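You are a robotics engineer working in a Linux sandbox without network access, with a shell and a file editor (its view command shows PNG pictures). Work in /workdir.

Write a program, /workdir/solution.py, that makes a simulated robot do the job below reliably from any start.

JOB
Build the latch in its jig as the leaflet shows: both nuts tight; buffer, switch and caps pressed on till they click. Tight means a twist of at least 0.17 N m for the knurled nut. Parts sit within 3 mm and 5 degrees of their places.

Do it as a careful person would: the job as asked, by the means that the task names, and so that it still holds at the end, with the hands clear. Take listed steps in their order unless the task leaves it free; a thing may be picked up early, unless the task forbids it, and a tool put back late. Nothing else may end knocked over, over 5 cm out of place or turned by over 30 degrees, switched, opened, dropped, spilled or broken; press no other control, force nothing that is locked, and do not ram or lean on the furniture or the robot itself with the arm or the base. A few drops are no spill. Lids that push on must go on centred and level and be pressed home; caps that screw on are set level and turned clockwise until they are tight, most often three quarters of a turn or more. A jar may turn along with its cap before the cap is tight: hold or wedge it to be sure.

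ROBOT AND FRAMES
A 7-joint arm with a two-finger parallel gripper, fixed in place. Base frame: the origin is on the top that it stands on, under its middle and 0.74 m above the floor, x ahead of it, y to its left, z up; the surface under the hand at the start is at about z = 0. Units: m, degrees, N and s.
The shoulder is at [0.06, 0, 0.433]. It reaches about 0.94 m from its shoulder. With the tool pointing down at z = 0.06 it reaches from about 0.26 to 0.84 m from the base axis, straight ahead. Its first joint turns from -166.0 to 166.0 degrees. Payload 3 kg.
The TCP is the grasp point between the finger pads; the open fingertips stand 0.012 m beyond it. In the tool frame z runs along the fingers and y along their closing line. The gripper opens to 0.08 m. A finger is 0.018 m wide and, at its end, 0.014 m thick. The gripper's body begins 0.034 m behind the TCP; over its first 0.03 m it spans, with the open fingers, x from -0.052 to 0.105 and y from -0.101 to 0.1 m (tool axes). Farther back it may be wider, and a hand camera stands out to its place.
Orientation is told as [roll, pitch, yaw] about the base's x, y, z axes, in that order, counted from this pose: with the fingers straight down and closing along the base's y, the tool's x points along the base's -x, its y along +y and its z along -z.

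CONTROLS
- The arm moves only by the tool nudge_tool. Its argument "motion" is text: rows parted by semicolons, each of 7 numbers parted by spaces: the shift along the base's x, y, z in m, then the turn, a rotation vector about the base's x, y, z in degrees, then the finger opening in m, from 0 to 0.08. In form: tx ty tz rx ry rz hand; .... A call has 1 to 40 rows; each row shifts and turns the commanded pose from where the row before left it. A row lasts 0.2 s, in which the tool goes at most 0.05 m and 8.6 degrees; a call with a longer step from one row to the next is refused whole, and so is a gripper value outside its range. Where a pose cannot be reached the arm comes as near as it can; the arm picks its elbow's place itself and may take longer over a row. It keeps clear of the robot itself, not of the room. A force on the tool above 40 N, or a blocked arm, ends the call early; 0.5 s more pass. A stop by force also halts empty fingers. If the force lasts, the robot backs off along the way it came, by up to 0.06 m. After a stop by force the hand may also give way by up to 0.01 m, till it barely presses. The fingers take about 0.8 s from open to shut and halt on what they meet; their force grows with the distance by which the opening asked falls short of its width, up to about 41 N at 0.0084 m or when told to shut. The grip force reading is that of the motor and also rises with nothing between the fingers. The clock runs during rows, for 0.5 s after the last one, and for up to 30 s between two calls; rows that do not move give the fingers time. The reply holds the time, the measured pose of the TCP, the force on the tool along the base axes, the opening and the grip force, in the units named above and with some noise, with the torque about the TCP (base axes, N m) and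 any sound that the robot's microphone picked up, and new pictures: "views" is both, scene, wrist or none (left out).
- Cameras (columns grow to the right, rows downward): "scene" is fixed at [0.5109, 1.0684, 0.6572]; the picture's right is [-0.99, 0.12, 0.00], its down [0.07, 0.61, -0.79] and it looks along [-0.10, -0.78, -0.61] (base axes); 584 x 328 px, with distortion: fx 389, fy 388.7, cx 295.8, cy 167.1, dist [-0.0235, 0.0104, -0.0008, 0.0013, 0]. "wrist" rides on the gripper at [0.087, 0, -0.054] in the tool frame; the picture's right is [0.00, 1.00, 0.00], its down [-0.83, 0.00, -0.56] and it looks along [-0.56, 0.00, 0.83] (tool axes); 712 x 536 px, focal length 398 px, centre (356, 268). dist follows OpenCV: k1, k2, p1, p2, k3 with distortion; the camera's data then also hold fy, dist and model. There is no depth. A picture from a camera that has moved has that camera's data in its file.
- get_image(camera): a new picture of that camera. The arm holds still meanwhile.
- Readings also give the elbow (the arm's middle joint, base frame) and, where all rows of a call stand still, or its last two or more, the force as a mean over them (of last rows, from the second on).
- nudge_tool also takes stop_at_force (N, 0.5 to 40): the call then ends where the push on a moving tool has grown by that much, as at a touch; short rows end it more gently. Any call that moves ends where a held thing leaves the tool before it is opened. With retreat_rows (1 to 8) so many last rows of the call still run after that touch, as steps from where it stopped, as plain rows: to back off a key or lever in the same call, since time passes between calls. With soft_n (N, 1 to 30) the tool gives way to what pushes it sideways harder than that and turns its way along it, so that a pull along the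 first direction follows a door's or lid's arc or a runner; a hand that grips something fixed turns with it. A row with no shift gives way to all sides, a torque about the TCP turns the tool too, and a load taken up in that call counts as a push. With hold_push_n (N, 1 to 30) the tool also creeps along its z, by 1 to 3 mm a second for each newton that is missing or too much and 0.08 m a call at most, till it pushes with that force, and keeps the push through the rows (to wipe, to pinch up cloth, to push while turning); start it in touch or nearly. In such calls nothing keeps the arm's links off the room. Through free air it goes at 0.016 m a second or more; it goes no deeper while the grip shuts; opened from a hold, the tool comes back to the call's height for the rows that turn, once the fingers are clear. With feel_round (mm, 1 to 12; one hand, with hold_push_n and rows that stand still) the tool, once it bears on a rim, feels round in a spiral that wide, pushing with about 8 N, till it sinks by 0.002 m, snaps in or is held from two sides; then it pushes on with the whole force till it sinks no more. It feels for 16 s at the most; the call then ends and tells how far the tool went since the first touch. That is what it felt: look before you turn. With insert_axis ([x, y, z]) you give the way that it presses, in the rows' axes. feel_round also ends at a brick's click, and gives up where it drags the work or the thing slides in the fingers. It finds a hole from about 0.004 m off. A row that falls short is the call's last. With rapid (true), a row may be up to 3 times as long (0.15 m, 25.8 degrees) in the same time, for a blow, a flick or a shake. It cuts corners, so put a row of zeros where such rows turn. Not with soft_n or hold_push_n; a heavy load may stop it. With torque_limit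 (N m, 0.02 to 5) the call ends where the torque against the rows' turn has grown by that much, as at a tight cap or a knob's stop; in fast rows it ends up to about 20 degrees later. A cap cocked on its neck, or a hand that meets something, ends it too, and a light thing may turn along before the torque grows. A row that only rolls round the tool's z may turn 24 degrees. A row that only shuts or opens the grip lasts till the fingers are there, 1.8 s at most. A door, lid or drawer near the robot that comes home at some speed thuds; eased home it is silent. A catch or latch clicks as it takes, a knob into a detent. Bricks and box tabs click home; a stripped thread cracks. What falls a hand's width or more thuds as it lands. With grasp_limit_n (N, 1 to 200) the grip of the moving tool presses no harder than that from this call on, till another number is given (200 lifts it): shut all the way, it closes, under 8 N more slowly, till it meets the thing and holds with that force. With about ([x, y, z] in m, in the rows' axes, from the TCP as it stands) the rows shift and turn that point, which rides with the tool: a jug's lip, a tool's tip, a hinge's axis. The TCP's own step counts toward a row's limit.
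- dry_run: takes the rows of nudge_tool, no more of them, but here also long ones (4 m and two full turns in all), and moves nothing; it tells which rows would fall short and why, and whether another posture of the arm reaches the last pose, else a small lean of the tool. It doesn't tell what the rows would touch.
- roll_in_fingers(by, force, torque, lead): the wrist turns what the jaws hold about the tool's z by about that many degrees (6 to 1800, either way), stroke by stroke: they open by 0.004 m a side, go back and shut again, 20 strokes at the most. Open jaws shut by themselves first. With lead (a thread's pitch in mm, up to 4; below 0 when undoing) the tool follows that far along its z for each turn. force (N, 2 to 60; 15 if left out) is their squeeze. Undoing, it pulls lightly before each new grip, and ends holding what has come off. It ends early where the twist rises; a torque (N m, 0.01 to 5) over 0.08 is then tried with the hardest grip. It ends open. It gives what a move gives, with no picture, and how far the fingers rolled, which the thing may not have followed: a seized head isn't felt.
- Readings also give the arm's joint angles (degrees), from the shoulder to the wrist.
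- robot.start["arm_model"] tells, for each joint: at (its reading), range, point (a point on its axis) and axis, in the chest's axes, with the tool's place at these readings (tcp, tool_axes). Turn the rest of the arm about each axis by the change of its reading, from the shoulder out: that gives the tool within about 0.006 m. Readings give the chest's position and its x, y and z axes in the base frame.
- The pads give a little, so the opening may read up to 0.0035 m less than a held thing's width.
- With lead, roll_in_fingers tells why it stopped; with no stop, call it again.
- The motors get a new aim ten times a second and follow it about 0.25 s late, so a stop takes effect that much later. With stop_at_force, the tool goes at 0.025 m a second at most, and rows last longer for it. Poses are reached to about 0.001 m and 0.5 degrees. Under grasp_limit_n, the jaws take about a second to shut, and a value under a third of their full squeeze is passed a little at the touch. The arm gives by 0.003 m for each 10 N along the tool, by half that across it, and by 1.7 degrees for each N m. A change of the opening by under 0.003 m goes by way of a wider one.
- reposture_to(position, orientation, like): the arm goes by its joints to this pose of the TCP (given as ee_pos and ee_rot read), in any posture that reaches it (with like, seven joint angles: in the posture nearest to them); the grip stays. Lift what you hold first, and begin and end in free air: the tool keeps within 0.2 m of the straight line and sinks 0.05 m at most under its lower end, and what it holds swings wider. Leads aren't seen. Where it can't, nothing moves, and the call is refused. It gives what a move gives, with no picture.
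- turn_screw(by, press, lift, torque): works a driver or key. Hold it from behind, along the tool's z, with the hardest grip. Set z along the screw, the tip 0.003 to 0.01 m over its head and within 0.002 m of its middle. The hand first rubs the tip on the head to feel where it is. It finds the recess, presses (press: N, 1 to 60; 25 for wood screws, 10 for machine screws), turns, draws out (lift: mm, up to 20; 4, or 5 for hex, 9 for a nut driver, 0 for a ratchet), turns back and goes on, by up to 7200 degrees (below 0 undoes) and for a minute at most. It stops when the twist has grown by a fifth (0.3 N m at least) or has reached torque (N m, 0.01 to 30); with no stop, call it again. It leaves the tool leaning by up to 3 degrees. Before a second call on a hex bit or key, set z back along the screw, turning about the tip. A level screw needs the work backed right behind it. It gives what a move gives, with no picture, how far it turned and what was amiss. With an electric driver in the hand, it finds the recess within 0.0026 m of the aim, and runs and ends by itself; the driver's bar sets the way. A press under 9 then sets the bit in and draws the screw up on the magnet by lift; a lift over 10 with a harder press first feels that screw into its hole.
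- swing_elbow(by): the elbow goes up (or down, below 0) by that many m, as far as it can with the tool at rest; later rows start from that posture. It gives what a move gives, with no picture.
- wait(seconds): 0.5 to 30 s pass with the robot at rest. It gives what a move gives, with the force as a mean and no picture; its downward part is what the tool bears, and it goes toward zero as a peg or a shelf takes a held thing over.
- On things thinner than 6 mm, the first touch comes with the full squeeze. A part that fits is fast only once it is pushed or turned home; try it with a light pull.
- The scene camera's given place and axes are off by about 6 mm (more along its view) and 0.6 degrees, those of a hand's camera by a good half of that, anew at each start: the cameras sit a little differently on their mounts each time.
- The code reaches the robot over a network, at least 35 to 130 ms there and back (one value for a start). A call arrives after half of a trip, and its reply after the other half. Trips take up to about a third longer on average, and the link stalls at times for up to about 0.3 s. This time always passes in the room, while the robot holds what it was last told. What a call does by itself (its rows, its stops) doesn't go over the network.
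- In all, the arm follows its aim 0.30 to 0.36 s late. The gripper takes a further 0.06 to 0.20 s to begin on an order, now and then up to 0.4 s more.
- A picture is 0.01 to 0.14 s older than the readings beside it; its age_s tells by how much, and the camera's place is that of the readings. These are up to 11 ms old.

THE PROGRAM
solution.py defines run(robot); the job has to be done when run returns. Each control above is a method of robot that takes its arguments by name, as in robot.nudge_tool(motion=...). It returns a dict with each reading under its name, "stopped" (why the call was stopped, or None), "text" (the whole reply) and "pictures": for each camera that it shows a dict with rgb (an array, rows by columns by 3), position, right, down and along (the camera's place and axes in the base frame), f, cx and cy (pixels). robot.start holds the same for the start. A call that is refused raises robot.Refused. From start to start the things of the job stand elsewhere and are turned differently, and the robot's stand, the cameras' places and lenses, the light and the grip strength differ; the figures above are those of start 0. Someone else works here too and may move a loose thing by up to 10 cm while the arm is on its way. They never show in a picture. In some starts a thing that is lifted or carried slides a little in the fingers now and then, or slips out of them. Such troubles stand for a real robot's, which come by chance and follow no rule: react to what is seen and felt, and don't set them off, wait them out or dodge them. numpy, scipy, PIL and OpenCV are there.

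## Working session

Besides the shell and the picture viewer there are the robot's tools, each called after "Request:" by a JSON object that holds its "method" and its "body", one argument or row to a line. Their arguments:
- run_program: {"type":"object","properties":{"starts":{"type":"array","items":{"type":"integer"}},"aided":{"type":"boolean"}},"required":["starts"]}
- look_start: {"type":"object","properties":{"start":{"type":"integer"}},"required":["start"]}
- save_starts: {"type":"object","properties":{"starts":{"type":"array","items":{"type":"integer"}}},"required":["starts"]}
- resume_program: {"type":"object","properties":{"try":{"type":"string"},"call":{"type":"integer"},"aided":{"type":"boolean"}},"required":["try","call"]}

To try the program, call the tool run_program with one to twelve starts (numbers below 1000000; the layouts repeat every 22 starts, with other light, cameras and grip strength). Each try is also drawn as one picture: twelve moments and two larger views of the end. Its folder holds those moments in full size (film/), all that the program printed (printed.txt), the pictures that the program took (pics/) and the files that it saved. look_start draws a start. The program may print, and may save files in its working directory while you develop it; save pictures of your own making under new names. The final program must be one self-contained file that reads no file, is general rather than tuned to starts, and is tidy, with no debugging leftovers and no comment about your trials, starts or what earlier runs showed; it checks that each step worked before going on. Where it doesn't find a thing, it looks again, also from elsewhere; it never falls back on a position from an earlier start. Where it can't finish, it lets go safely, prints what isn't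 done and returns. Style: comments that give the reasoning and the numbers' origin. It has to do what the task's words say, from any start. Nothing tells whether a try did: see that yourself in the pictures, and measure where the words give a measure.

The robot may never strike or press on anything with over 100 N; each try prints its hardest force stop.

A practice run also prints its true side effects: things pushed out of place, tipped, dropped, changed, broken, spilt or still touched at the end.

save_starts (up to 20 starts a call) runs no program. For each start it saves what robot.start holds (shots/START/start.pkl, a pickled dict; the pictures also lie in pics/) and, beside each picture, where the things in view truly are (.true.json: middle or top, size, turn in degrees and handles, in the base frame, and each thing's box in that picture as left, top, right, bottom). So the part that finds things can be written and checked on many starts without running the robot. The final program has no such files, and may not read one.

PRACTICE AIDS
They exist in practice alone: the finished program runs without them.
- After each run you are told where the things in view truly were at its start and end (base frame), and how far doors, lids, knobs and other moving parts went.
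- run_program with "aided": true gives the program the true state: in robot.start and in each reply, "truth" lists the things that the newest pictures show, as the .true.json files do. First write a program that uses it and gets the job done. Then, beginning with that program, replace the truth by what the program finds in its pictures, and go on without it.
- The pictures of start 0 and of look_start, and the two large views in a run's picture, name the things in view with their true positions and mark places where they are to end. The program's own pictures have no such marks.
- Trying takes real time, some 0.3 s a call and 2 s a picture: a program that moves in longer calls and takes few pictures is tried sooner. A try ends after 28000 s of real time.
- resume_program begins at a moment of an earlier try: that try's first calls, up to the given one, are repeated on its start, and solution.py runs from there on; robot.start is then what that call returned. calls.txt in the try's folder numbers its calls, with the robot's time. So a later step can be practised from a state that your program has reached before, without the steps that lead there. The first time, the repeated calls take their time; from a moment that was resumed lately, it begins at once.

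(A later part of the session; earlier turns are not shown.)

```bash
cd /workdir && cat src/d_hand.py src/e_view.py src/f_find.py
```

```text
# ---------------------------------------------------------------------------------------------
# The hand, as boxes in the tool frame (z along the fingers). The fingers and the first 30 mm of
# the body follow the data sheet; the rest is measured from scene pictures.
# ---------------------------------------------------------------------------------------------

FINGERTIP = 12.0          # how far the fingertips stand beyond the TCP
WIDEST = 80.0
DOWN = np.diag([-1.0, 1.0, -1.0, 1.0])      # the tool at roll, pitch and yaw 0
BODY = [((-22, -101, -60), (22, 101, -34)), ((-28, -101, -113), (28, 101, -60)),
        ((-52, -18, -83), (-28, 18, -44)),                                  # electronics box
        ((74, -15, -86), (110, 15, -47)), ((28, -12, -104), (84, 12, -68)),     # camera and its arm
        ((-48, -48, -260), (48, 48, -113)), ((-25, -94, -155), (25, 0, -113))]  # flange and guiding grip
# A finger is a tip block and a bar that slants outward from it: (inner y, outer y, upper z, lower z).
FINGER = [(0, 14.3, -6, FINGERTIP), (8, 18, -11, -6), (11, 21.5, -17, -11), (14, 26, -24, -17), (18, 30, -34, -24)]


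def finger_boxes(opening):
    w = opening / 2
    return np.array([((-9, min(side * (w + a), side * (w + b)), top), (9, max(side * (w + a), side * (w + b)), bottom))
                     for a, b, top, bottom in FINGER for side in (1, -1)])


def hand_boxes(opening):
    return np.vstack([finger_boxes(opening), BODY])


def corners_of(boxes):
    return boxes[..., list(itertools.product((0, 1), repeat=3)), (0, 1, 2)]


def behind_boxes(points, eye, boxes):
    """Which points any of these boxes (same frame) hides from the eye."""
    way = eye - points
    way[np.abs(way) < 1e-6] = 1e-6
    t = (boxes[:, :, None] - points) / way
    return (np.maximum(t.min(1).max(2), 0) < np.minimum(t.max(1).min(2), 1)).any(0)
# ---------------------------------------------------------------------------------------------
# Pictures
# ---------------------------------------------------------------------------------------------

# Colours as (log R/G, log B/G) less the green bench's, which takes out the light and the camera's
# cast. They are the medians of the kit's parts under many lights; black counts as grey.
PALETTE = [("bench", 0.0, 0.0), ("grey", 0.19, 0.16), ("grey", 0.26, 0.05), ("brass", 0.31, -0.35),
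           ("brass", 0.40, -0.75), ("orange", 0.90, -0.60), ("red", 1.0, 0.03), ("blue", -0.19, 0.62)]


def camera_pose(picture):
    T = np.eye(4)
    T[:3, :3] = Rotation.from_matrix(np.array([picture[k] for k in ("right", "down", "along")]).T).as_matrix()
    T[:3, 3] = np.asarray(picture["position"]) * 1000 - ORIGIN
    return T


class Thing:
    """A part at a pose, with how well it matched the picture (0 to 1) and how closely it was seen (pixels a mm)."""

    def __init__(self, kind, at, score=1.0, detail=0.0):
        self.kind, self.at, self.score, self.detail = kind, at, score, detail

    @property
    def middle(self):
        return apply(self.at, self.kind.shape.middle)

    @property
    def corners(self):
        return apply(self.at, self.kind.shape.hull)

    @property
    def stands(self):
        """Whether it stands upright on the bench."""
        return lean_of(self.at) < 1 and abs(self.at[2, 3]) < 0.5

    @property
    def trust(self):
        return self.score * min(self.detail, 2.0) ** 0.5

    @property
    def certain(self):
        return self.score > 0.62 and self.detail > 0.85

    def overlaps(self, other):
        small, large = sorted((self, other), key=lambda thing: thing.kind.shape.radius)
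        spots = np.vstack([apply(large.at, large.kind.shape.skin), large.middle])
        return np.linalg.norm((spots - small.middle)[:, :2], axis=1).min() < 6

    def matches(self, other):
        """Whether this is the same place, within the error of a distant view."""
        turn = wrap(yaw_of(inv(self.at) @ other.at), self.kind.period) if self.kind.period else 0
        return np.linalg.norm(self.middle - other.middle) < 4 and abs(turn) < 6

    def sits_at(self, goal):
        """Whether it is at this pose, with something to spare of the job's 3 mm and 5 degrees."""
        off = inv(goal) @ self.at
        turn = wrap(yaw_of(off), self.kind.period) if self.kind.period else 0
        return np.linalg.norm(off[:3, 3]) < 2.2 and abs(turn) < 4 and lean_of(off) < 3


class View:
    """A picture and the pinhole camera that took it; for the wrist camera also the hand's pose and opening."""

    def __init__(self, picture, camera, tool=None, opening=WIDEST):
        self.camera, self.tool, self.opening = camera, tool, opening
        self.f, self.centre = picture["f"], np.array([picture["cx"], picture["cy"]])
        self.rgb = np.ascontiguousarray(picture["rgb"])
        if picture.get("dist") is not None:
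            pinhole = np.array([[self.f, 0, self.centre[0]], [0, self.f, self.centre[1]], [0, 0, 1]])
            lens = pinhole.copy()
            lens[1, 1] = picture.get("fy", self.f)
            self.rgb = cv2.undistort(self.rgb, lens, np.asarray(picture["dist"], float), None, pinhole)
        self.size = np.array(self.rgb.shape[1::-1])
        self.smooth = cv2.GaussianBlur(self.rgb.astype(np.float32), (0, 0), 0.7)
        self.blind = np.zeros(self.rgb.shape[:2], np.uint8)      # pixels that say nothing about the bench
        if tool is not None:
            for box in finger_boxes(opening):
                self.mask(apply(tool, corners_of(box + [[-1.5], [1.5]])))
        self.colours, self.light = {}, None

    @property
    def eye(self):
        return self.camera[:3, 3]

    def project(self, points):
        local = apply(inv(self.camera), points)
        return local[..., :2] / np.maximum(local[..., 2:], 5) * self.f + self.centre

    def scale(self, point):
        """Pixels to the millimetre at this point."""
        return self.f / max((point - self.eye) @ self.camera[:3, 2], 5)

    def inside(self, pixels, border=3):
        return ((pixels > border) & (pixels < self.size - 1 - border)).all(-1)

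    def on_level(self, pixels, z):
        """Where these pixels' rays meet the level z."""
        pixels = np.asarray(pixels, float)
        ray = np.concatenate([(pixels - self.centre) / self.f, np.ones_like(pixels[..., :1])], -1)
        ray = ray @ self.camera[:3, :3].T
        return self.eye + ray * (z - self.eye[2]) / np.minimum(ray[..., 2:], -0.02)

    def sample(self, image, pixels, mode=cv2.INTER_LINEAR):
        return cv2.remap(image, pixels.astype(np.float32), None, mode, borderMode=cv2.BORDER_REPLICATE)

    def mask(self, corners):
        """Blinds the view where the convex body with these corners shows."""
        local = apply(inv(self.camera), corners)
        front, back = local[local[:, 2] > 10], local[local[:, 2] <= 10]
        cuts = [a + (b - a) * (a[2] - 10) / (a[2] - b[2]) for a in front for b in back]
        if len(front):
            pixels = self.project(apply(self.camera, np.vstack([front] + cuts)))
            cv2.fillConvexPoly(self.blind, cv2.convexHull(np.rint(pixels).astype(np.int32)), 1)

    def silhouette(self, shape, at, corner=(0, 0), size=None, zoom=1.0):
        """The pixels that a thing covers, in a window of the picture (by default the whole)."""
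        pixels = (self.project(apply(at, shape.vertices)) - corner + 0.5) * zoom - 0.5
        pixels = np.rint(np.clip(pixels, -1e4, 1e4) * 8).astype(np.int32)
        image = np.zeros(tuple(self.size if size is None else size)[::-1], np.uint8)
        for face in shape.faces:
            cv2.fillPoly(image, [pixels[loop] for loop in face], 1, cv2.LINE_8, 3)
        return image

    def sort_colours(self, bench=None):
        """Sorts the pixels into the palette's colours. Returns the bench's colour, which is taken
        from the picture itself unless that shows too little of it."""
        logs = np.log(cv2.GaussianBlur(self.smooth, (0, 0), 0.5) + 4)
        tint = np.dstack([logs[..., 0] - logs[..., 1], logs[..., 2] - logs[..., 1], logs.mean(2)])
        green = tint[::3, ::3][self.blind[::3, ::3] == 0]
        if bench is None:
            green = green[(green[:, :2].sum(1) < -0.2) & (green[:, 0] < -0.04) & (green[:, 0] > -0.5)]
        else:
            green = green[np.linalg.norm(green[:, :2] - bench[:2], axis=1) < 0.1]
        if len(green) > 2000 or bench is None:
            bench = np.median(green, axis=0) if len(green) else np.zeros(3)
        tint -= bench.astype(np.float32)
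        nearest = np.argmin([(tint[..., 0] - u) ** 2 + (tint[..., 1] - v) ** 2 for _, u, v in PALETTE], axis=0)
        for name in {name for name, _, _ in PALETTE}:
            self.colours[name] = np.isin(nearest, [i for i, entry in enumerate(PALETTE) if entry[0] == name])
        self.light = tint[..., 2]
        return bench

    def edges_of(self, shape, at, screens):
        """Points and directions of the thing's edges that show, and which of them are outlines."""
        k, outline = shape.seen_edges(apply(inv(at), self.eye))
        points = apply(at, shape.points[k])
        seen = self.inside(self.project(points))
        if self.tool is not None:
            back = inv(self.tool)
            seen &= ~behind_boxes(apply(back, points), apply(back, self.eye), finger_boxes(self.opening))
        for other_shape, other_at in screens:
            back = inv(other_at)
            seen[seen] = ~other_shape.hides(apply(back, points[seen] + 0.8 * unit(self.eye - points[seen])),
                                            apply(back, self.eye))
        return k[seen], outline[seen]

    def directions(self, shape, at, k):
        """The way these edge samples run in the picture."""
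        points = apply(at, shape.points[k])
        return unit(self.project(points + 0.1 * shape.tangent[k] @ at[:3, :3].T) - self.project(points))

    def gradients(self):
        """For each pixel, the factors of xx, xy and yy that give the squared steepness across an edge running along (x, y)."""
        dx, dy = (cv2.Sobel(self.smooth, -1, *order, scale=0.125) for order in ((1, 0), (0, 1)))
        return np.dstack([(dy * dy).sum(2), -2 * (dx * dy).sum(2), (dx * dx).sum(2)])

    def edge_offsets(self, pixels, normals, reach):
        """Distance along each normal to the steepest change of colour within reach, and its steepness."""
        steps = np.arange(-reach - 1, reach + 1.01, 0.5)
        profile = self.sample(self.smooth, pixels[:, None] + normals[:, None] * steps[:, None])
        slope, steps = np.linalg.norm(profile[:, 2:] - profile[:, :-2], axis=2), steps[1:-1]
        k = np.argmax((slope * np.exp(-0.5 * (steps / reach) ** 2))[:, 1:-1], axis=1) + 1
        a, b, c = (slope[np.arange(len(k)), k + d] for d in (-1, 0, 1))
        return steps[k] + 0.5 * np.clip(0.5 * (a - c) / np.minimum(a - 2 * b + c, -1e-6), -1, 1), b

    def edge_scores(self, shape, at, poses, screens=()):
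        """How well the thing's edges lie on the picture's (0 to 1) at each of many poses near this one."""
        k, _ = self.edges_of(shape, at, screens)
        if len(k) < 8:
            return np.zeros(len(poses))
        k = k[::math.ceil(len(k) / 200)]
        along, tensor = self.directions(shape, at, k), self.gradients()
        across = np.c_[along[:, 0] ** 2, along[:, 0] * along[:, 1], along[:, 1] ** 2].astype(np.float32)
        scores = []
        for part in np.array_split(poses, math.ceil(len(poses) / 4000)):
            pixels = self.project(shape.points[k] @ part[:, :3, :3].transpose(0, 2, 1) + part[:, None, :3, 3])
            steepness = np.sqrt(np.maximum((self.sample(tensor, pixels) * across).sum(2), 0))
            scores.append((steepness / (steepness + 2 * Fit.STEEP)).mean(1))
        return np.concatenate(scores)


class Fit:
    """Moves a shape until its edges lie on the edges in the views (robust Gauss-Newton).

    slack is how far it may be expected to shift (mm) and turn (degrees) along the axes of `frame`;
    with mount_slack the camera's place on the hand is estimated along with it. Afterwards `at` is
    the pose and `support` the share of the visible outline that has an edge within a pixel."""
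    STEEP = 5.0       # grey levels a pixel: above the cameras' grain

    def __init__(self, views, shape, at, slack, frame=None, reaches=(6, 4, 2.5, 2, 2), screens=(), mount_slack=None):
        frame = pose(*apply(at, shape.middle)) if frame is None else frame
        local, cameras = inv(frame) @ at, [view.camera for view in views]
        prior = 1 / np.square(np.r_[slack, [0] * 6 if mount_slack is None else mount_slack] + 1e-4)
        state = np.zeros(12)
        self.at, self.mount, self.support, self.count = at, np.eye(4), 0.0, 0
        for reach in reaches:
            found = [self.measure(view, shape, frame, state, reach, screens) for view in views]
            slopes, offsets, steep, outline = (np.concatenate(column) for column in zip(*found))
            if steep.sum() < 8:
                self.support = 0.0
                return
            self.support, self.count = np.mean((steep & (np.abs(offsets) < 1))[outline]), outline.sum()
            slopes, offsets, step = slopes[steep], offsets[steep], np.zeros(12)
            for _ in range(4):
                # Neighbouring samples share their errors, hence the low weight of each.
                weight = 0.5 / (1 + ((offsets - slopes @ step) / max(0.4, reach / 3)) ** 2)
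                step = np.linalg.solve(slopes.T @ (slopes * weight[:, None]) + np.diag(prior),
                                       slopes.T @ (offsets * weight) - prior * state)
            state += step
            self.at = frame @ screw(state[:3], state[3:6]) @ local
            self.mount = screw(state[6:9], state[9:])
            for view, camera in zip(views, cameras):
                view.camera = camera @ self.mount

    def measure(self, view, shape, frame, state, reach, screens):
        k, outline = view.edges_of(shape, self.at, screens)
        if not len(k):
            return np.zeros((0, 12)), np.zeros(0), np.zeros(0, bool), np.zeros(0, bool)
        points = apply(self.at, shape.points[k])
        pixels = view.project(points)
        normals = view.directions(shape, self.at, k)[:, ::-1] * (1, -1)
        offsets, steepness = view.edge_offsets(pixels, normals, reach)
        seen = apply(inv(view.camera), points)
        gain = np.c_[normals, -(normals * seen[:, :2]).sum(1) / seen[:, 2]] * view.f / seen[:, 2:]
        framed = gain @ view.camera[:3, :3].T @ frame[:3, :3]
        lever = apply(inv(frame), points) - state[:3]
        slopes = np.hstack([framed, np.radians(np.cross(lever, framed)), -gain, -np.radians(np.cross(seen, gain))])
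        return slopes, offsets, steepness > self.STEEP, outline
# ---------------------------------------------------------------------------------------------
# Finding things
# ---------------------------------------------------------------------------------------------

FLAT = (10, 10, 0, 0, 0, 20)        # slack of a thing that stands on the bench
RIM = 3.0                           # width of the band round a silhouette that should be of another colour


def window(image, corner, size):
    shift = np.array([[1, 0, -corner[0]], [0, 1, -corner[1]]], float)
    return cv2.warpAffine(image.astype(np.float32), shift, tuple(int(n) for n in size), flags=cv2.INTER_NEAREST)


def spread(image, width):
    return cv2.dilate(image, cv2.getStructuringElement(cv2.MORPH_ELLIPSE, (2 * width + 1,) * 2))


def rim_of(body, width):
    return spread(body, width) - body


def agreement(view, shape, at, colour):
    """The share of a thing's silhouette that has this colour less the share of the rim round it that
    has it too, not counting blind pixels; and the share of the silhouette that is in sight."""
    width = max(2, round(RIM * view.scale(apply(at, shape.middle))))
    pixels = np.clip(view.project(apply(at, shape.vertices)), -view.size, 2 * view.size)
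    corner = np.floor(pixels.min(0)).astype(int) - width - 1
    size = np.ceil(pixels.max(0)).astype(int) + width + 2 - corner
    body = view.silhouette(shape, at, corner, size)
    seen, colour = window(1 - view.blind, corner, size), window(colour, corner, size)
    inner, outer = body * seen, rim_of(body, width) * seen
    return ((colour * inner).sum() / max(inner.sum(), 1) - (colour * outer).sum() / max(outer.sum(), 1),
            inner.sum() / max(body.sum(), 1))


def share_of(view, thing, colour):
    """The share of a thing's silhouette that has this colour, and the share that is in sight."""
    if not view.inside(view.project(thing.middle)) or view.scale(thing.middle) < 0.7:
        return 0.0, 0.0
    body = view.silhouette(thing.kind.shape, thing.at)
    seen = body > view.blind
    return (colour[seen].mean() if seen.any() else 0.0), seen.sum() / max(body.sum(), 1)


def find_jig(view):
    """The jig by its yellow label, or None. The label tells which side is the front."""
    best, best_score = None, 0.5
    _, labels = cv2.connectedComponents(view.colours["brass"].astype(np.uint8))
    for i in np.flatnonzero(np.bincount(labels.ravel())[1:] > 20) + 1:
        points = view.on_level(np.argwhere(labels == i)[:, ::-1], DECK)[:, :2]
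        middle = points.mean(0)
        spread, axes = np.linalg.eigh(np.cov(points.T))
        width, length = np.sqrt(12 * np.abs(spread))
        if not (60 < length < 120 and width < 35 and 250 < np.linalg.norm(middle) < 850):
            continue
        for way in (axes[:, 1], -axes[:, 1]):
            at = pose(*middle, 0, math.degrees(math.atan2(way[1], way[0]))) @ pose(0, -(LABEL[1] + LABEL[3]) / 2)
            scale = view.scale(at[:3, 3])
            at = Fit([view], JIG, at, FLAT, reaches=[max(2, round(r * scale)) for r in (10, 8, 5, 3, 2, 1)]).at
            score = agreement(view, JIG, at, view.colours["grey"] | view.colours["brass"])[0]
            if score > best_score:
                best, best_score = at, score
    return best


def find_leaflet(view, jig):
    """The leaflet behind the jig, or None: in a plan of the bench its lower edge is a line as long
    as the card, with pale paper behind it and bench before it and beyond its ends."""
    cell, half = 2.0, int(LEAFLET_WIDTH / 4)
    x, y = np.meshgrid(np.arange(-500, 500, cell), np.arange(60, 400, cell))
    paper = (view.light > 0.15) & ~view.colours["bench"]
    contrast = (paper.astype(np.float32) - view.colours["bench"]) * (view.blind == 0)
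    pattern = -np.ones((6, 2 * half + 24), np.float32)
    pattern[3:, 12:-12] = 1
    best, best_score = None, 0.55
    for yaw in np.arange(-24, 24.1, 1.0):
        frame = jig @ pose(yaw=yaw)
        pixels = view.project(apply(frame, np.dstack([x, y, 0 * x])))
        plan = view.sample(contrast, pixels) * view.inside(pixels)
        _, score, _, (i, j) = cv2.minMaxLoc(cv2.matchTemplate(plan.astype(np.float32), pattern, cv2.TM_CCORR))
        if score / pattern.size > best_score:
            best, best_score = frame @ pose(x[j, i] + (half + 11.5) * cell, y[j, i] + 2.5 * cell), score / pattern.size
    return best


def settle(view, kind, at, coarse=2.5, least_in_sight=0.5):
    """Fits a thing that stands within about `coarse` mm of this pose, and scores it by colour and edges."""
    scale = view.scale(apply(at, kind.shape.middle))
    reaches = [max(1.5, round(r * scale)) for r in (coarse, 0.7 * coarse, 0.4 * coarse, 0.5, 0.5)]
    fit = Fit([view], kind.shape, at, FLAT[:5] + (FLAT[5] if kind.period else 0,), reaches=reaches)
    colour, in_sight = agreement(view, kind.shape, fit.at, view.colours[kind.colour])
    if in_sight < least_in_sight:
        return Thing(kind, fit.at, 0.0)
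    score = (2 * colour + fit.support) / 3
    if kind.dark is not None:
        # Glare may lighten most of the black plate, but its darkest fifth stays far below the bench.
        light = view.light[view.silhouette(kind.shape, fit.at) > view.blind]
        score -= 0.15 * (len(light) == 0 or (np.percentile(light, 20) < -0.35) != kind.dark)
    return Thing(kind, fit.at, score, scale * in_sight ** 2)


def match_silhouette(view, kind, blob, corner, size):
    """Poses at which a kind's silhouette covers this blob well and leaves a rim free round it."""
    shape = kind.shape
    place = view.on_level(corner + size / 2, shape.middle[2])
    scale = view.scale(place)
    zoom = min(1.0, 22 / (shape.radius * scale))
    half = np.full(2, round((math.hypot(shape.radius, shape.middle[2]) * 1.3 + RIM) * scale))
    spare = half + 2
    seen, colour = (cv2.resize(window(image, corner - spare, size + 2 * spare), None, fx=zoom, fy=zoom,
                               interpolation=cv2.INTER_AREA) for image in (1 - view.blind, blob))
    origin = view.project(place) - half
    best = []
    for yaw in np.arange(0, max(kind.period, 1), 7.5):
        at = pose(*place[:2], 0, yaw) @ pose(*-shape.middle[:2])
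        body = view.silhouette(shape, at, origin, np.rint(2 * half * zoom).astype(int), zoom)
        rim = rim_of(body, max(1, round(RIM * scale * zoom)))
        # A blind pixel counts as half a match.
        weights = body / np.float32(body.sum() + 1) - rim / np.float32(rim.sum() + 1)
        scores = cv2.matchTemplate(colour + 0.5 * (1 - seen), weights.astype(np.float32), cv2.TM_CCORR)
        for _ in range(1 if kind.period else 2):
            _, score, _, peak = cv2.minMaxLoc(scores)
            middle = view.on_level(corner - spare + np.array(peak) / zoom + half, shape.middle[2])
            best.append((score, shifted(at, *(middle - place))))
            cv2.circle(scores, peak, round(1.4 * shape.radius * scale * zoom), -1, -1)
    best.sort(key=lambda entry: -entry[0])
    # The runner-up is tried as well: for a plate, that is the one turned about the other way.
    other = [entry for entry in best[1:] if not kind.period or abs(wrap(yaw_of(inv(best[0][1]) @ entry[1]), kind.period)) > 40]
    return [at for score, at in best[:1] + other[:1] if score > 0.3]


def find_things(view, kinds):
    """The things of these kinds that stand on the open bench in a view."""
    candidates = []
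    for colour in sorted({kind.colour for kind in kinds}):
        mask = cv2.morphologyEx((view.colours[colour] & (view.blind == 0)).astype(np.uint8), cv2.MORPH_OPEN, np.ones((2, 2)))
        count, _, boxes, middles = cv2.connectedComponentsWithStats(cv2.dilate(mask, np.ones((3, 3))))
        for i in range(1, count):
            scale = view.scale(view.on_level(middles[i], 5))
            extent, area = np.linalg.norm(boxes[i, 2:4]) / scale, boxes[i, 4] / scale ** 2
            for kind in kinds:
                if (kind.colour == colour and scale > 0.7 and extent > 1.2 * kind.shape.radius
                        and area > 0.3 * kind.shape.area):
                    candidates += [settle(view, kind, at) for at in
                                   match_silhouette(view, kind, view.colours[colour] & (view.blind == 0), boxes[i, :2], boxes[i, 2:4])]
    found, taken = [], np.zeros_like(view.blind)
    # Where two explanations overlap the better wins, and the larger if they are about as good.
    for thing in sorted(candidates, key=lambda thing: -thing.score - 0.002 * thing.kind.shape.radius):
        body = view.silhouette(thing.kind.shape, thing.at)
        if thing.score > 0.5 and (body & taken).sum() < 0.4 * body.sum():
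            found.append(thing)
            taken |= body
    return found
```

```bash
cd /workdir && cat src/g_arm.py src/h_room.py src/i_look.py
```

```text
# ---------------------------------------------------------------------------------------------
# The arm
# ---------------------------------------------------------------------------------------------

SHOULDER = np.array([60.0, 0.0, 433.0])


class Trouble(Exception):
    """A step did not go as planned."""


class Hopeless(Trouble):
    """It is no use trying the step again."""


def stance_of(tool):
    """A tool pose as the arm has it: reach and bearing from the shoulder, height, spin of the last
    joint, and the tilt about the radial and the tangential axis. A straight line between two
    stances goes round the base and never winds the last joint past its stops."""
    x, y = tool[:2, 3] - SHOULDER[:2]
    bearing = math.degrees(math.atan2(y, x))
    upright = pose(yaw=-bearing) @ tool @ DOWN
    spin = wrap(yaw_of(upright) - 45) + 45
    return np.array([math.hypot(x, y), bearing, tool[2, 3], spin, *turn_between(pose(yaw=spin), upright)[:2]])


def tool_at(stance):
    reach, bearing, height, spin, *tilt = stance
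    x, y, _ = SHOULDER + reach * heading(bearing)
    return pose(x, y, height, bearing) @ screw(turn=(*tilt, 0)) @ pose(yaw=spin) @ DOWN


def within_reach(tool):
    """Whether the arm gets there with its elbow up. The wrist's centre lies 207 mm behind the TCP
    and 88 mm towards the base; the last joint turns from -209 to 119 degrees; and near the base
    the sixth joint's stop makes the fingers point inward."""
    reach, bearing, _, spin, _, inward = stance_of(tool)
    across = unit(np.cross(tool[:3, 2], heading(bearing + 90)))
    wrist = tool[:3, 3] - 207 * tool[:3, 2] - 88 * across
    return 235 < np.linalg.norm(wrist - SHOULDER) < 714 and -106 < spin < 196 and inward > (260 - reach) / 5


def line(start, end, step=36.0, turn=7.5):
    """Poses from start (left out) to end, at most a row's length apart."""
    a, b = stance_of(start), stance_of(end)
    d = np.abs(b - a)
    length = np.linalg.norm([d[0], math.radians(d[1]) * max(a[0], b[0]), d[2]])
    angle = math.hypot(b[1] + b[3] - a[1] - a[3], math.hypot(d[4], d[5]) + math.radians(d[1]) * np.abs([a[4:], b[4:]]).max())
    n = max(1, math.ceil(max(length / step, angle / turn)))
    return [tool_at(a + (b - a) * (i + 1) / n) for i in range(n)]


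def nearest_on(path, tool):
    """The pose on a path, between its rows too, that is nearest to this one."""
    def gap(other):
        return np.square((other - tool) * (100, 100, 100, 1)).sum()

    i = min(range(len(path)), key=lambda i: gap(path[i]))
    return min([path[i]] + [p for other in path[max(i - 1, 0):i + 2] for p in line(path[i], other, 0.5, 0.25)], key=gap)


class Arm:
    """Moves the robot in absolute poses. Rows add to the pose last commanded, not to the one
    reached, so that pose (aim) is kept track of here. The arm comes to rest on whole millimetres;
    aims are rounded likewise, since one halfway between would send it to either side."""

    def __init__(self, robot):
        self.robot, self.reply = robot, robot.start
        self.aim, self.opening = self.tool, WIDEST
        self.clicked = False        # set when the microphone hears something snap home
        # The camera's place on the hand as the robot gives it, and what has to be added to that.
        self.given_mount = inv(self.tool) @ camera_pose(robot.start["pictures"]["wrist"])
        self.mount_error = np.eye(4)

    @property
    def tool(self):
        T = np.eye(4)
        T[:3, :3] = Rotation.from_euler("xyz", self.reply["ee_rot"], degrees=True).as_matrix()
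        return pose(*np.array(self.reply["ee_pos"]) * 1000 - ORIGIN) @ T @ DOWN

    @property
    def width(self):
        return self.reply["grip_width"] * 1000

    @property
    def twist(self):
        """The torque against a clockwise turn of the hand."""
        return self.reply["wrist_torque"][2]

    def steady_twist(self):
        self.call("wait", seconds=0.5)
        return self.twist

    def motion(self, path):
        rows = []
        for before, after in zip([self.aim] + path, path):
            numbers = [*(after - before)[:3, 3] / 1000, *turn_between(before, after), self.opening / 1000]
            rows.append(" ".join(f"{n:.6f}" for n in numbers))
        return "; ".join(rows)

    def call(self, control, **arguments):
        """Returns why the robot stopped early, or None."""
        try:
            self.reply = getattr(self.robot, control)(**arguments)
        except self.robot.Refused as refusal:
            raise Trouble(f"the robot refused a move: {refusal}") from refusal
        heard = " ".join(row for row in self.reply["text"].splitlines() if row.startswith("heard"))
        self.clicked |= "snap" in heard or "click" in heard
        log_call(self, control, heard)
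        return self.reply["stopped"]

    def follow(self, path, opening=None, look=False, **options):
        """Runs through these poses. Returns why the arm stopped early, or None."""
        self.opening = self.opening if opening is None else float(np.clip(opening, 0, WIDEST))
        # Two still rows let the arm, which lags by a third of a second, come to rest for the picture.
        path = [shifted(tool, *(np.rint(tool[:2, 3]) - tool[:2, 3])) for tool in path + [path[-1]] * (2 if look else 0)]
        for i in range(0, len(path), 40):
            part, views = path[i:i + 40], "wrist" if look and i + 40 >= len(path) else "none"
            stopped = self.call("nudge_tool", motion=self.motion(part), views=views, **options)
            if stopped:
                # The commanded pose now is the measured one, or lies on the rows' line next to it.
                self.aim = self.tool if "measured" in stopped else nearest_on([self.aim] + part, self.tool)
                break
            self.aim = part[-1]
        self.aim = shifted(self.aim, *np.rint((self.tool - self.aim)[:3, 3]))
        if np.linalg.norm(turn_between(self.aim, self.tool)) > 1.5:
            log('   resync', turn_between(self.aim, self.tool))
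            self.aim[:3, :3] = self.tool[:3, :3]
        if stopped and "left the tool" in stopped:
            raise Trouble("a part slipped out of the fingers")
        return stopped

    def set_fingers(self, opening, look=False):
        return self.follow([self.aim], opening, look)

    def roll(self, by, step=22.0, **options):
        """Turns the hand about its own axis, clockwise from above."""
        turns = np.linspace(0, by, math.ceil(abs(by) / step) + 1)[1:]
        return self.follow([self.aim @ pose(yaw=turn) for turn in turns] or [self.aim], **options)

    def rise(self, by, step=10.0, look=False):
        return self.follow(line(self.aim, shifted(self.aim, z=by), step), look=look)

    def lower(self, goal, step, force, back=(0, 0, 1)):
        """Lines up with a pose, in the direction `back` from it, and goes straight to it, unless it
        meets this force first. The stop comes a third of a second late, so each millimetre of step
        adds about 5 N to the touch."""
        goal = shifted(goal, *(self.aim - self.tool)[:3, 3])
        over = shifted(goal, *np.multiply(back, (self.aim - goal)[:3, 3] @ back - 1))
        return self.follow(line(self.aim, over, step, 2) + line(over, goal, step), stop_at_force=force)

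    def raise_elbow(self):
        """Over many moves the elbow drifts to one side, where it would come near the room."""
        _, forward, aside, *_ = self.reply["joint angles"]
        if abs(aside) > 35 and forward > 15:
            self.call("swing_elbow", by=0.3)
            self.aim = shifted(self.aim, *np.rint((self.tool - self.aim)[:3, 3]))

    def unwind(self):
        """Changes, at the same pose, to the posture in which the whole arm lies in one upright plane."""
        _, bearing, _, spin, *_ = stance_of(self.tool)
        log('unwind', self.reply['joint angles'])
        self.call("reposture_to", position=list(self.reply["ee_pos"]), orientation=list(self.reply["ee_rot"]),
                  like=[bearing, 0, 0, 130, 0, 50, -spin])
        self.aim = self.tool
        log('unwound', self.reply['joint angles'])

    def can_follow(self, path):
        path = path[::-math.ceil(len(path) / 40)][::-1]
        try:
            return "fall short" not in self.robot.dry_run(motion=self.motion(path))["text"]
        except self.robot.Refused:
            return False

    def view(self):
        picture = (self.reply.get("pictures") or {}).get("wrist")
        if picture is None:
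            picture = self.robot.get_image(camera="wrist")["pictures"]["wrist"]
        given = camera_pose(picture)
        return View(picture, given @ self.mount_error, given @ inv(self.given_mount), self.width)
# ---------------------------------------------------------------------------------------------
# What is where, and how to get past it
# ---------------------------------------------------------------------------------------------

# The robot stands on a plate that overhangs the bench (measured with the wrist camera).
STAND = np.array([(-200.0, -131.0, 69.0), (147.0, 216.0, 102.0)])
TRUNK = np.array([(*p, z) for p in arc(*SHOULDER[:2], 94, 0, 355, 60) for z in range(100, 440, 12)])
# The part of the bench that is searched, in the jig's frame: about what the arm can reach of it.
FIELD = np.array([(-470.0, -330.0), (530.0, 290.0)])
LIFT = 30.0         # takes a part over the others on the bench


def patch(corner, side_a, side_b, step):
    """Points all over a parallelogram."""
    a, b = (np.linspace(0, 1, int(np.linalg.norm(side) / step) + 2)[:, None] * side for side in (side_a, side_b))
    return (corner + a[:, None] + b).reshape(-1, 3)


def keep_off(points, margin):
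    return np.c_[points, np.full(len(points), margin)]


def clearance(tool, opening, cloud, held=None):
    """The room left between the hand, with what it holds, and the bench or a cloud of points (x, y,
    z, margin to keep from it); below 0 they are too near. Capped at 20 mm."""
    bodies = [(tool, hand_boxes(opening))]
    if held is not None:
        bodies.append((tool @ held.at, np.array([(held.kind.shape.low, held.kind.shape.high)])))
    cloud = cloud[np.abs(cloud[:, :3] - tool[:3, 3] + 90 * tool[:3, 2]).max(1) < 260]
    room = 20.0
    for at, boxes in bodies:
        local = apply(inv(at), cloud[:, :3])
        for i, (low, high) in enumerate(boxes):
            lowest = at[2, 3] + np.minimum(at[2, :3] * low, at[2, :3] * high).sum()
            room = min(room, lowest - (1.0 if i < 2 else 4.0))      # only the pads may come near the bench
            near = cloud[:, 2] + cloud[:, 3] + room > lowest
            if near.any():
                beyond = np.maximum(low - local[near], local[near] - high)
                gap = np.linalg.norm(np.maximum(beyond, 0), axis=1) + np.minimum(beyond.max(1), 0)
                room = min(room, (gap - cloud[near, 3]).min())
    return room


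class Room:
    def __init__(self):
        self.jig = self.leaflet = None
        self.loose, self.fitted = [], []
        low, (x, y, z) = STAND[0], np.diag(STAND[1] - STAND[0])
        self.fixed = [keep_off(np.vstack([patch(low + z, x, y, 9), patch(low + x, y, z, 7), patch(low, x, z, 7),
                                          patch(low + y, x, z, 7)]), 4), keep_off(TRUNK, 10)]

    def leaflet_corners(self):
        lean = math.radians(LEAFLET_LEAN)
        section = [(0, 0), (LEAFLET_HEIGHT * math.sin(lean), LEAFLET_HEIGHT * math.cos(lean)), (LEAFLET_DEPTH, 0)]
        return apply(self.leaflet, [(x * LEAFLET_WIDTH / 2, y, z) for x in (-1, 1) for y, z in section])

    def add_leaflet(self, at):
        """The leaflet, and the wall that may rise right behind its prop."""
        self.leaflet = at
        foot, top, back, other_foot = self.leaflet_corners()[:4]
        width = other_foot - foot
        card = np.vstack([patch(foot, width, top - foot, 10), patch(back, width, top - back, 20)])
        wall = patch(apply(self.jig, (-800, apply(inv(self.jig), back)[1], 0)), self.jig[:3, 0] * 1600, (0, 0, 700), 25)
        self.fixed += [keep_off(card, 10), keep_off(wall, 10)]

    def add(self, thing, keep):
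        """Adds a loose thing in place of whatever had been seen there, but for the things to keep."""
        self.loose = [other for other in self.loose if not other.overlaps(thing)
                      or any(kept.kind is other.kind and kept.overlaps(other) for kept in keep)] + [thing]

    def latch(self, but=None):
        """The shapes and poses of the jig and of what has been put together in it."""
        return [(thing.kind.shape, thing.at) for thing in self.fitted if thing is not but] + [(JIG, self.jig), (BOLTS, self.jig)]

    def over_jig(self, place, margin=0.0):
        return (np.abs(apply(inv(self.jig), place)[..., :2]) < JIG.high[:2] + margin).all(-1)

    def clear_height(self):
        """The level at which a part's foot passes over the latch as it stands."""
        return 12 + max(apply(at, shape.high)[2] for shape, at in self.latch())

    def lift_for(self, thing):
        """How far to lift a part: clear of the latch's pins, or over its neighbours but not into the stand."""
        low, high = thing.corners.min(0), thing.corners.max(0)
        if self.over_jig(thing.corners).any():
            return self.clear_height() - low[2]
        roofed = (low[:2] < STAND[1, :2] + 5).all() and (high[:2] > STAND[0, :2] - 5).all()
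        return min(LIFT, STAND[0, 2] - 6 - high[2]) if roofed else LIFT

    def cloud(self, close_to=None):
        """Everything to keep off. The latch and the thing about to be gripped are known precisely,
        the other loose things less so."""
        parts = list(self.fixed)
        if self.jig is not None:
            parts.append(keep_off(apply(self.jig, np.vstack([JIG.skin, BOLTS.skin])), 0.3))
        for thing in self.fitted + self.loose:
            margin = 0.3 if thing is close_to or thing in self.fitted else 2.0
            parts.append(keep_off(apply(thing.at, thing.kind.shape.skin), margin))
        return np.vstack(parts)

    def routes(self, start, goal, opening, held=None):
        """Free ways between two poses, the shortest first: straight, by a greater height, and, next
        to the robot's stand, outward from it before going up."""
        cloud = self.cloud()
        ends = [(end[:3, 3], clearance(end, opening, cloud, held)) for end in (start, goal)]

        def free(tool):
            # Near its ends the way may be as narrow as they are.
            needed = min([6] + [room - 0.5 + 0.05 * max(np.linalg.norm(tool[:3, 3] - place) - 50, 0) for place, room in ends])
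            return clearance(tool, opening, cloud, held) >= needed

        a, b = stance_of(start), stance_of(goal)
        for out in (0, 260, 330):
            if out and min(a[0], b[0]) >= out:
                continue
            for height in (0, 90, 120, 170, 230, 320):
                if 0 < height <= min(a[2], b[2]):
                    continue
                outside = [np.r_[max(s[0], out), s[1:]] for s in (a, b)]
                raised = [np.r_[s[:2], max(s[2], height), s[3:]] for s in outside]
                corners = [tool_at(s) for s in (a, outside[0], raised[0], raised[1], outside[1], b)]
                legs = [pair for pair in zip(corners, corners[1:]) if not np.allclose(*pair, atol=1e-3)]
                if all(free(tool) for leg in legs for tool in line(*leg, 14, 6)):
                    # A still row at each corner keeps the lagging arm from cutting it.
                    yield [tool for leg in legs for tool in line(*leg) + [leg[1]]][:-1] or [goal]

    def hide_surroundings(self, view):
        """Blinds a view to all that is neither bench nor jig, and to the label's lettering."""
        view.mask(corners_of(STAND))
        view.mask(TRUNK[::7])
        view.mask(apply(self.jig, [(x, y, DECK) for x, y in rectangle(*LABEL)]))
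        if self.leaflet is not None:
            view.mask(self.leaflet_corners())
        rows, columns = np.mgrid[:view.size[1]:4, :view.size[0]:4]
        spots = apply(inv(self.jig), view.on_level(np.dstack([columns, rows]), 10))[..., :2]
        beyond = ((spots < FIELD[0]) | (spots > FIELD[1])).any(2)
        view.blind |= cv2.resize(beyond.astype(np.uint8), tuple(view.size), interpolation=cv2.INTER_NEAREST)

    def hide_from(self, view):
        """Blinds a view to all that is not open bench."""
        self.hide_surroundings(view)
        view.mask(apply(self.jig, corners_of(np.array([JIG.low - (2, 2, 0), (*JIG.high[:2] + 2, DECK + 2)]))))
        for shape, at in self.latch() + [(thing.kind.shape, thing.at) for thing in self.loose if not thing.stands]:
            view.mask(apply(at, shape.hull))
# ---------------------------------------------------------------------------------------------
# Getting to know the bench
# ---------------------------------------------------------------------------------------------

OVERHEAD = 300.0        # with the TCP this high the fingers pass over the leaflet


class Scout:
    """Moves the hand about the room and keeps what it sees there up to date."""

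    def __init__(self, robot):
        self.robot, self.arm, self.room = robot, Arm(robot), Room()
        self.held = None            # the thing in the fingers, with its pose in the tool frame
        self.bench_colour = None

    def travel(self, goal, opening=None, look=True, then=()):
        """Goes to a pose through free air, if there is a way and the arm can go on from there
        through the poses `then`. Returns whether it did."""
        arm = self.arm
        if not self.held:
            arm.raise_elbow()
        span = arm.width if self.held else max(arm.width, opening or 0)
        for path in itertools.islice(self.room.routes(arm.aim, goal, span, self.held), 3):
            if arm.can_follow(path + list(then)):
                stopped = arm.follow(path + [goal] * (0 if look else 2), opening, look)
                if not stopped and np.linalg.norm((arm.tool - goal)[:3, 3]) > 2.5:
                    stopped = arm.follow(line(arm.aim, goal) + [goal], look=look)
                if stopped:
                    raise Trouble(f"the arm was stopped on its way: {stopped}")
                return True
        return False

    def straighten(self):
        """Moves past the shoulder can leave the first and third joints turned against each other, with
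        the first near its stop. That is undone high over the jig, where the hand has room to swing."""
        if abs(self.arm.reply["joint angles"][2]) > 70:
            if self.travel(tool_at((420, stance_of(self.room.jig @ DOWN)[1], OVERHEAD + 50, 0, 0, 0)), look=False):
                self.arm.unwind()

    def look(self):
        view = self.arm.view()
        self.bench_colour = view.sort_colours(self.bench_colour)
        return view

    def note(self, view):
        """Brings the list of loose things up to date from a view."""
        room = self.room
        room.hide_from(view)
        if self.held:
            view.mask(apply(view.tool, self.held.corners))
        taken = [thing.kind for thing in room.fitted + [self.held] if thing]
        for thing in list(room.loose):
            bare, in_sight = share_of(view, thing, view.colours["bench"])
            if bare > 0.6 and in_sight > 0.6:
                room.loose.remove(thing)
        for thing in find_things(view, [kind for kind in KINDS if taken.count(kind) < kind.count]):
            rivals = [other for other in room.loose if thing.overlaps(other)]
            if all(other.stands and (thing.trust > 0.9 * other.trust or
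                                     thing.certain and other.kind is thing.kind and not thing.matches(other))
                   for other in rivals):
                room.loose = [other for other in room.loose if other not in rivals] + [thing]
        return view

    def known(self, kind):
        return [thing for thing in self.room.loose if thing.kind is kind and thing.certain]

    def survey(self):
        """Gets to know the jig, the leaflet and all the parts."""
        self.find_jig()
        views = self.calibrate(self.find_leaflet())
        for view in itertools.chain(views, self.sweep(views)):
            self.note(view)
            if all(len(self.known(kind)) >= kind.count for kind in KINDS):
                break

    def facing(self, spot, distance, yaw, pitch=0.0):
        """The tool pose that has this spot in the middle of the wrist picture."""
        tool = pose(yaw=yaw) @ screw(turn=(0, pitch, 0)) @ DOWN
        return shifted(tool, *(spot - apply(tool @ self.arm.given_mount, (0, 0, distance))))

    def find_jig(self):
        """First with the scene camera; if the label does not show there, from above with the wrist camera."""
        arm = self.arm
        picture = self.robot.start["pictures"]["scene"]
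        arm.follow(line(arm.aim, shifted(arm.aim, z=max(0, OVERHEAD - arm.aim[2, 3]))), WIDEST)
        for bearing in (None, 30, -15, 75, -60):
            views = []
            if bearing is not None and self.travel(tool_at((340, bearing, OVERHEAD + 60, 0, 0, 0))):
                views.append(self.look())
                picture = self.robot.get_image(camera="scene")["pictures"]["scene"]
            views.append(View(picture, camera_pose(picture)))
            views[-1].sort_colours()
            for view in views:
                self.room.jig = find_jig(view)
                if self.room.jig is not None:
                    return
        raise Trouble("the jig was not found")

    def find_leaflet(self):
        """Looks from above the jig towards its back, which also gives a better place for the jig."""
        room = self.room
        for x, y, turn in ((0, 20, 90), (60, -40, 100), (-60, -40, 80), (0, -120, 60), (0, -120, 120), (0, -60, -90)):
            tool = room.jig @ pose(x, y, OVERHEAD, turn) @ DOWN
            if within_reach(tool) and self.travel(tool):
                view = self.look()
                jig = find_jig(view)
                room.jig = room.jig if jig is None else jig
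                leaflet = find_leaflet(view, room.jig)
                if leaflet is not None and jig is not None:
                    room.add_leaflet(leaflet)
                    return view
        raise Trouble("the leaflet and the jig were not found from above")

    def calibrate(self, high_view):
        """The camera is not quite where the robot says. Pictures of the jig from all sides and at
        several tilts give both the camera's true place on the hand and the jig's place."""
        room, views = self.room, [high_view]
        bearing = stance_of(room.jig @ DOWN)[1]
        stances = [(-70, -75, 0, 190), (10, -50, 0, 135), (70, -20, 25, 175), (-70, 30, -12, 180), (70, 75, 0, 160),
                   (-70, 120, 22, 170), (-10, 145, 0, 135), (70, 170, 0, 200)]
        if stance_of(self.arm.tool)[3] > 45:
            stances.reverse()
        for x, spin, pitch, distance in stances:
            for tilt in (pitch, 0):
                tool = self.facing(apply(room.jig, (x, -10, DECK)), distance, bearing + spin, tilt)
                if within_reach(tool) and clearance(tool, WIDEST, room.cloud()) > 10 and self.travel(tool):
                    views.append(self.look())
                    break
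        fit = Fit(views, JIG, room.jig, (10, 10, 0, 0, 0, 5), reaches=(20, 14, 9, 6, 4, 3, 2, 2),
                  mount_slack=(5, 5, 5, 0.6, 0.6, 0.6))
        if len(views) < 5 or fit.support < 0.5:
            raise Trouble("the camera could not be calibrated on the jig")
        room.jig, self.arm.mount_error = fit.at, self.arm.mount_error @ fit.mount
        return views

    def sights(self, tool, spots):
        """Which of these spots the wrist camera shows, from this pose, well enough to tell the parts
        apart: at a pixel a millimetre or more, not too aslant and clear of the picture's edge."""
        camera = tool @ self.arm.given_mount
        eye, local = camera[:3, 3], apply(inv(camera), spots)
        seen = (local[:, 2] < 390) & (np.abs(local[:, :2]) < local[:, 2:] * (0.80, 0.58)).all(1)
        seen &= unit(eye - spots)[:, 2] > 0.6
        card = np.array([[(-LEAFLET_WIDTH / 2, 30, 0), (LEAFLET_WIDTH / 2, LEAFLET_DEPTH, LEAFLET_HEIGHT)]])
        for at, boxes in ((tool, finger_boxes(WIDEST - 16) + [[-5], [5]]), (np.eye(4), STAND[None] + [[-4], [4]]),
                          (self.room.leaflet, card), (self.room.jig, np.array([(JIG.low, JIG.high + (0, 0, 10))]))):
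            seen[seen] = ~behind_boxes(apply(inv(at), spots[seen]), apply(inv(at), eye), boxes)
        return seen

    def look_round(self, spot):
        """Close views of a spot from three sides, or from as many as the room allows."""
        bearing, cloud, views = stance_of(pose(*spot) @ DOWN)[1], self.room.cloud(), []
        for side in (-65, 45, 155)[::1 if stance_of(self.arm.tool)[3] < 45 else -1]:
            for aside, distance, pitch in itertools.product((0, 25, -25, 45, -45), (190, 240), (12, 30, -5)):
                tool = self.facing(spot, distance, bearing + side + aside, pitch)
                if (within_reach(tool) and clearance(tool, WIDEST, cloud) > 10
                        and (self.room.over_jig(spot, 15) or self.sights(tool, spot[None])[0]) and self.travel(tool, WIDEST)):
                    views.append(self.look())
                    break
        return views

    def sweep(self, covered=(), near=None):
        """Yields views until the whole field has been seen, each from the pose that shows most of
        what is left; with `near`, the bench round that place comes first."""
        room = self.room
        spots = apply(room.jig, patch(np.r_[FIELD[0], 10], *np.diag(np.r_[FIELD[1] - FIELD[0], 0])[:2], 30))
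        spots = spots[np.linalg.norm(spots[:, :2] - SHOULDER[:2], axis=1) < 870]
        worth = np.ones(len(spots)) if near is None else 1 + 20 * (np.linalg.norm(spots - near, axis=1) < 130)
        for view in covered:
            worth = worth * ~self.sights(view.tool, spots)
        tools = [tool_at((reach, bearing, 200, spin, 0, 0)) @ screw(turn=(0, pitch, 0))
                 for reach in (280, 400, 520, 640) for bearing in range(-50, 101, 15)
                 for spin in range(-90, 181, 45) for pitch in (0, 25)]
        tools = [tool for tool in tools if within_reach(tool)]
        seen = np.array([self.sights(tool, spots) for tool in tools])
        stances, cloud = np.array([stance_of(tool) for tool in tools]), room.cloud()
        while (seen @ worth).max() >= 2:
            effort = np.abs(stances - stance_of(self.arm.tool)) @ (0.2, 2, 0, 1, 1, 1)
            i = np.argmax(seen @ worth / (400 + effort))
            if clearance(tools[i], WIDEST, cloud) > 15 and self.travel(tools[i], WIDEST):
                worth = worth * ~seen[i]
                yield self.look()
            seen[i] = False
```

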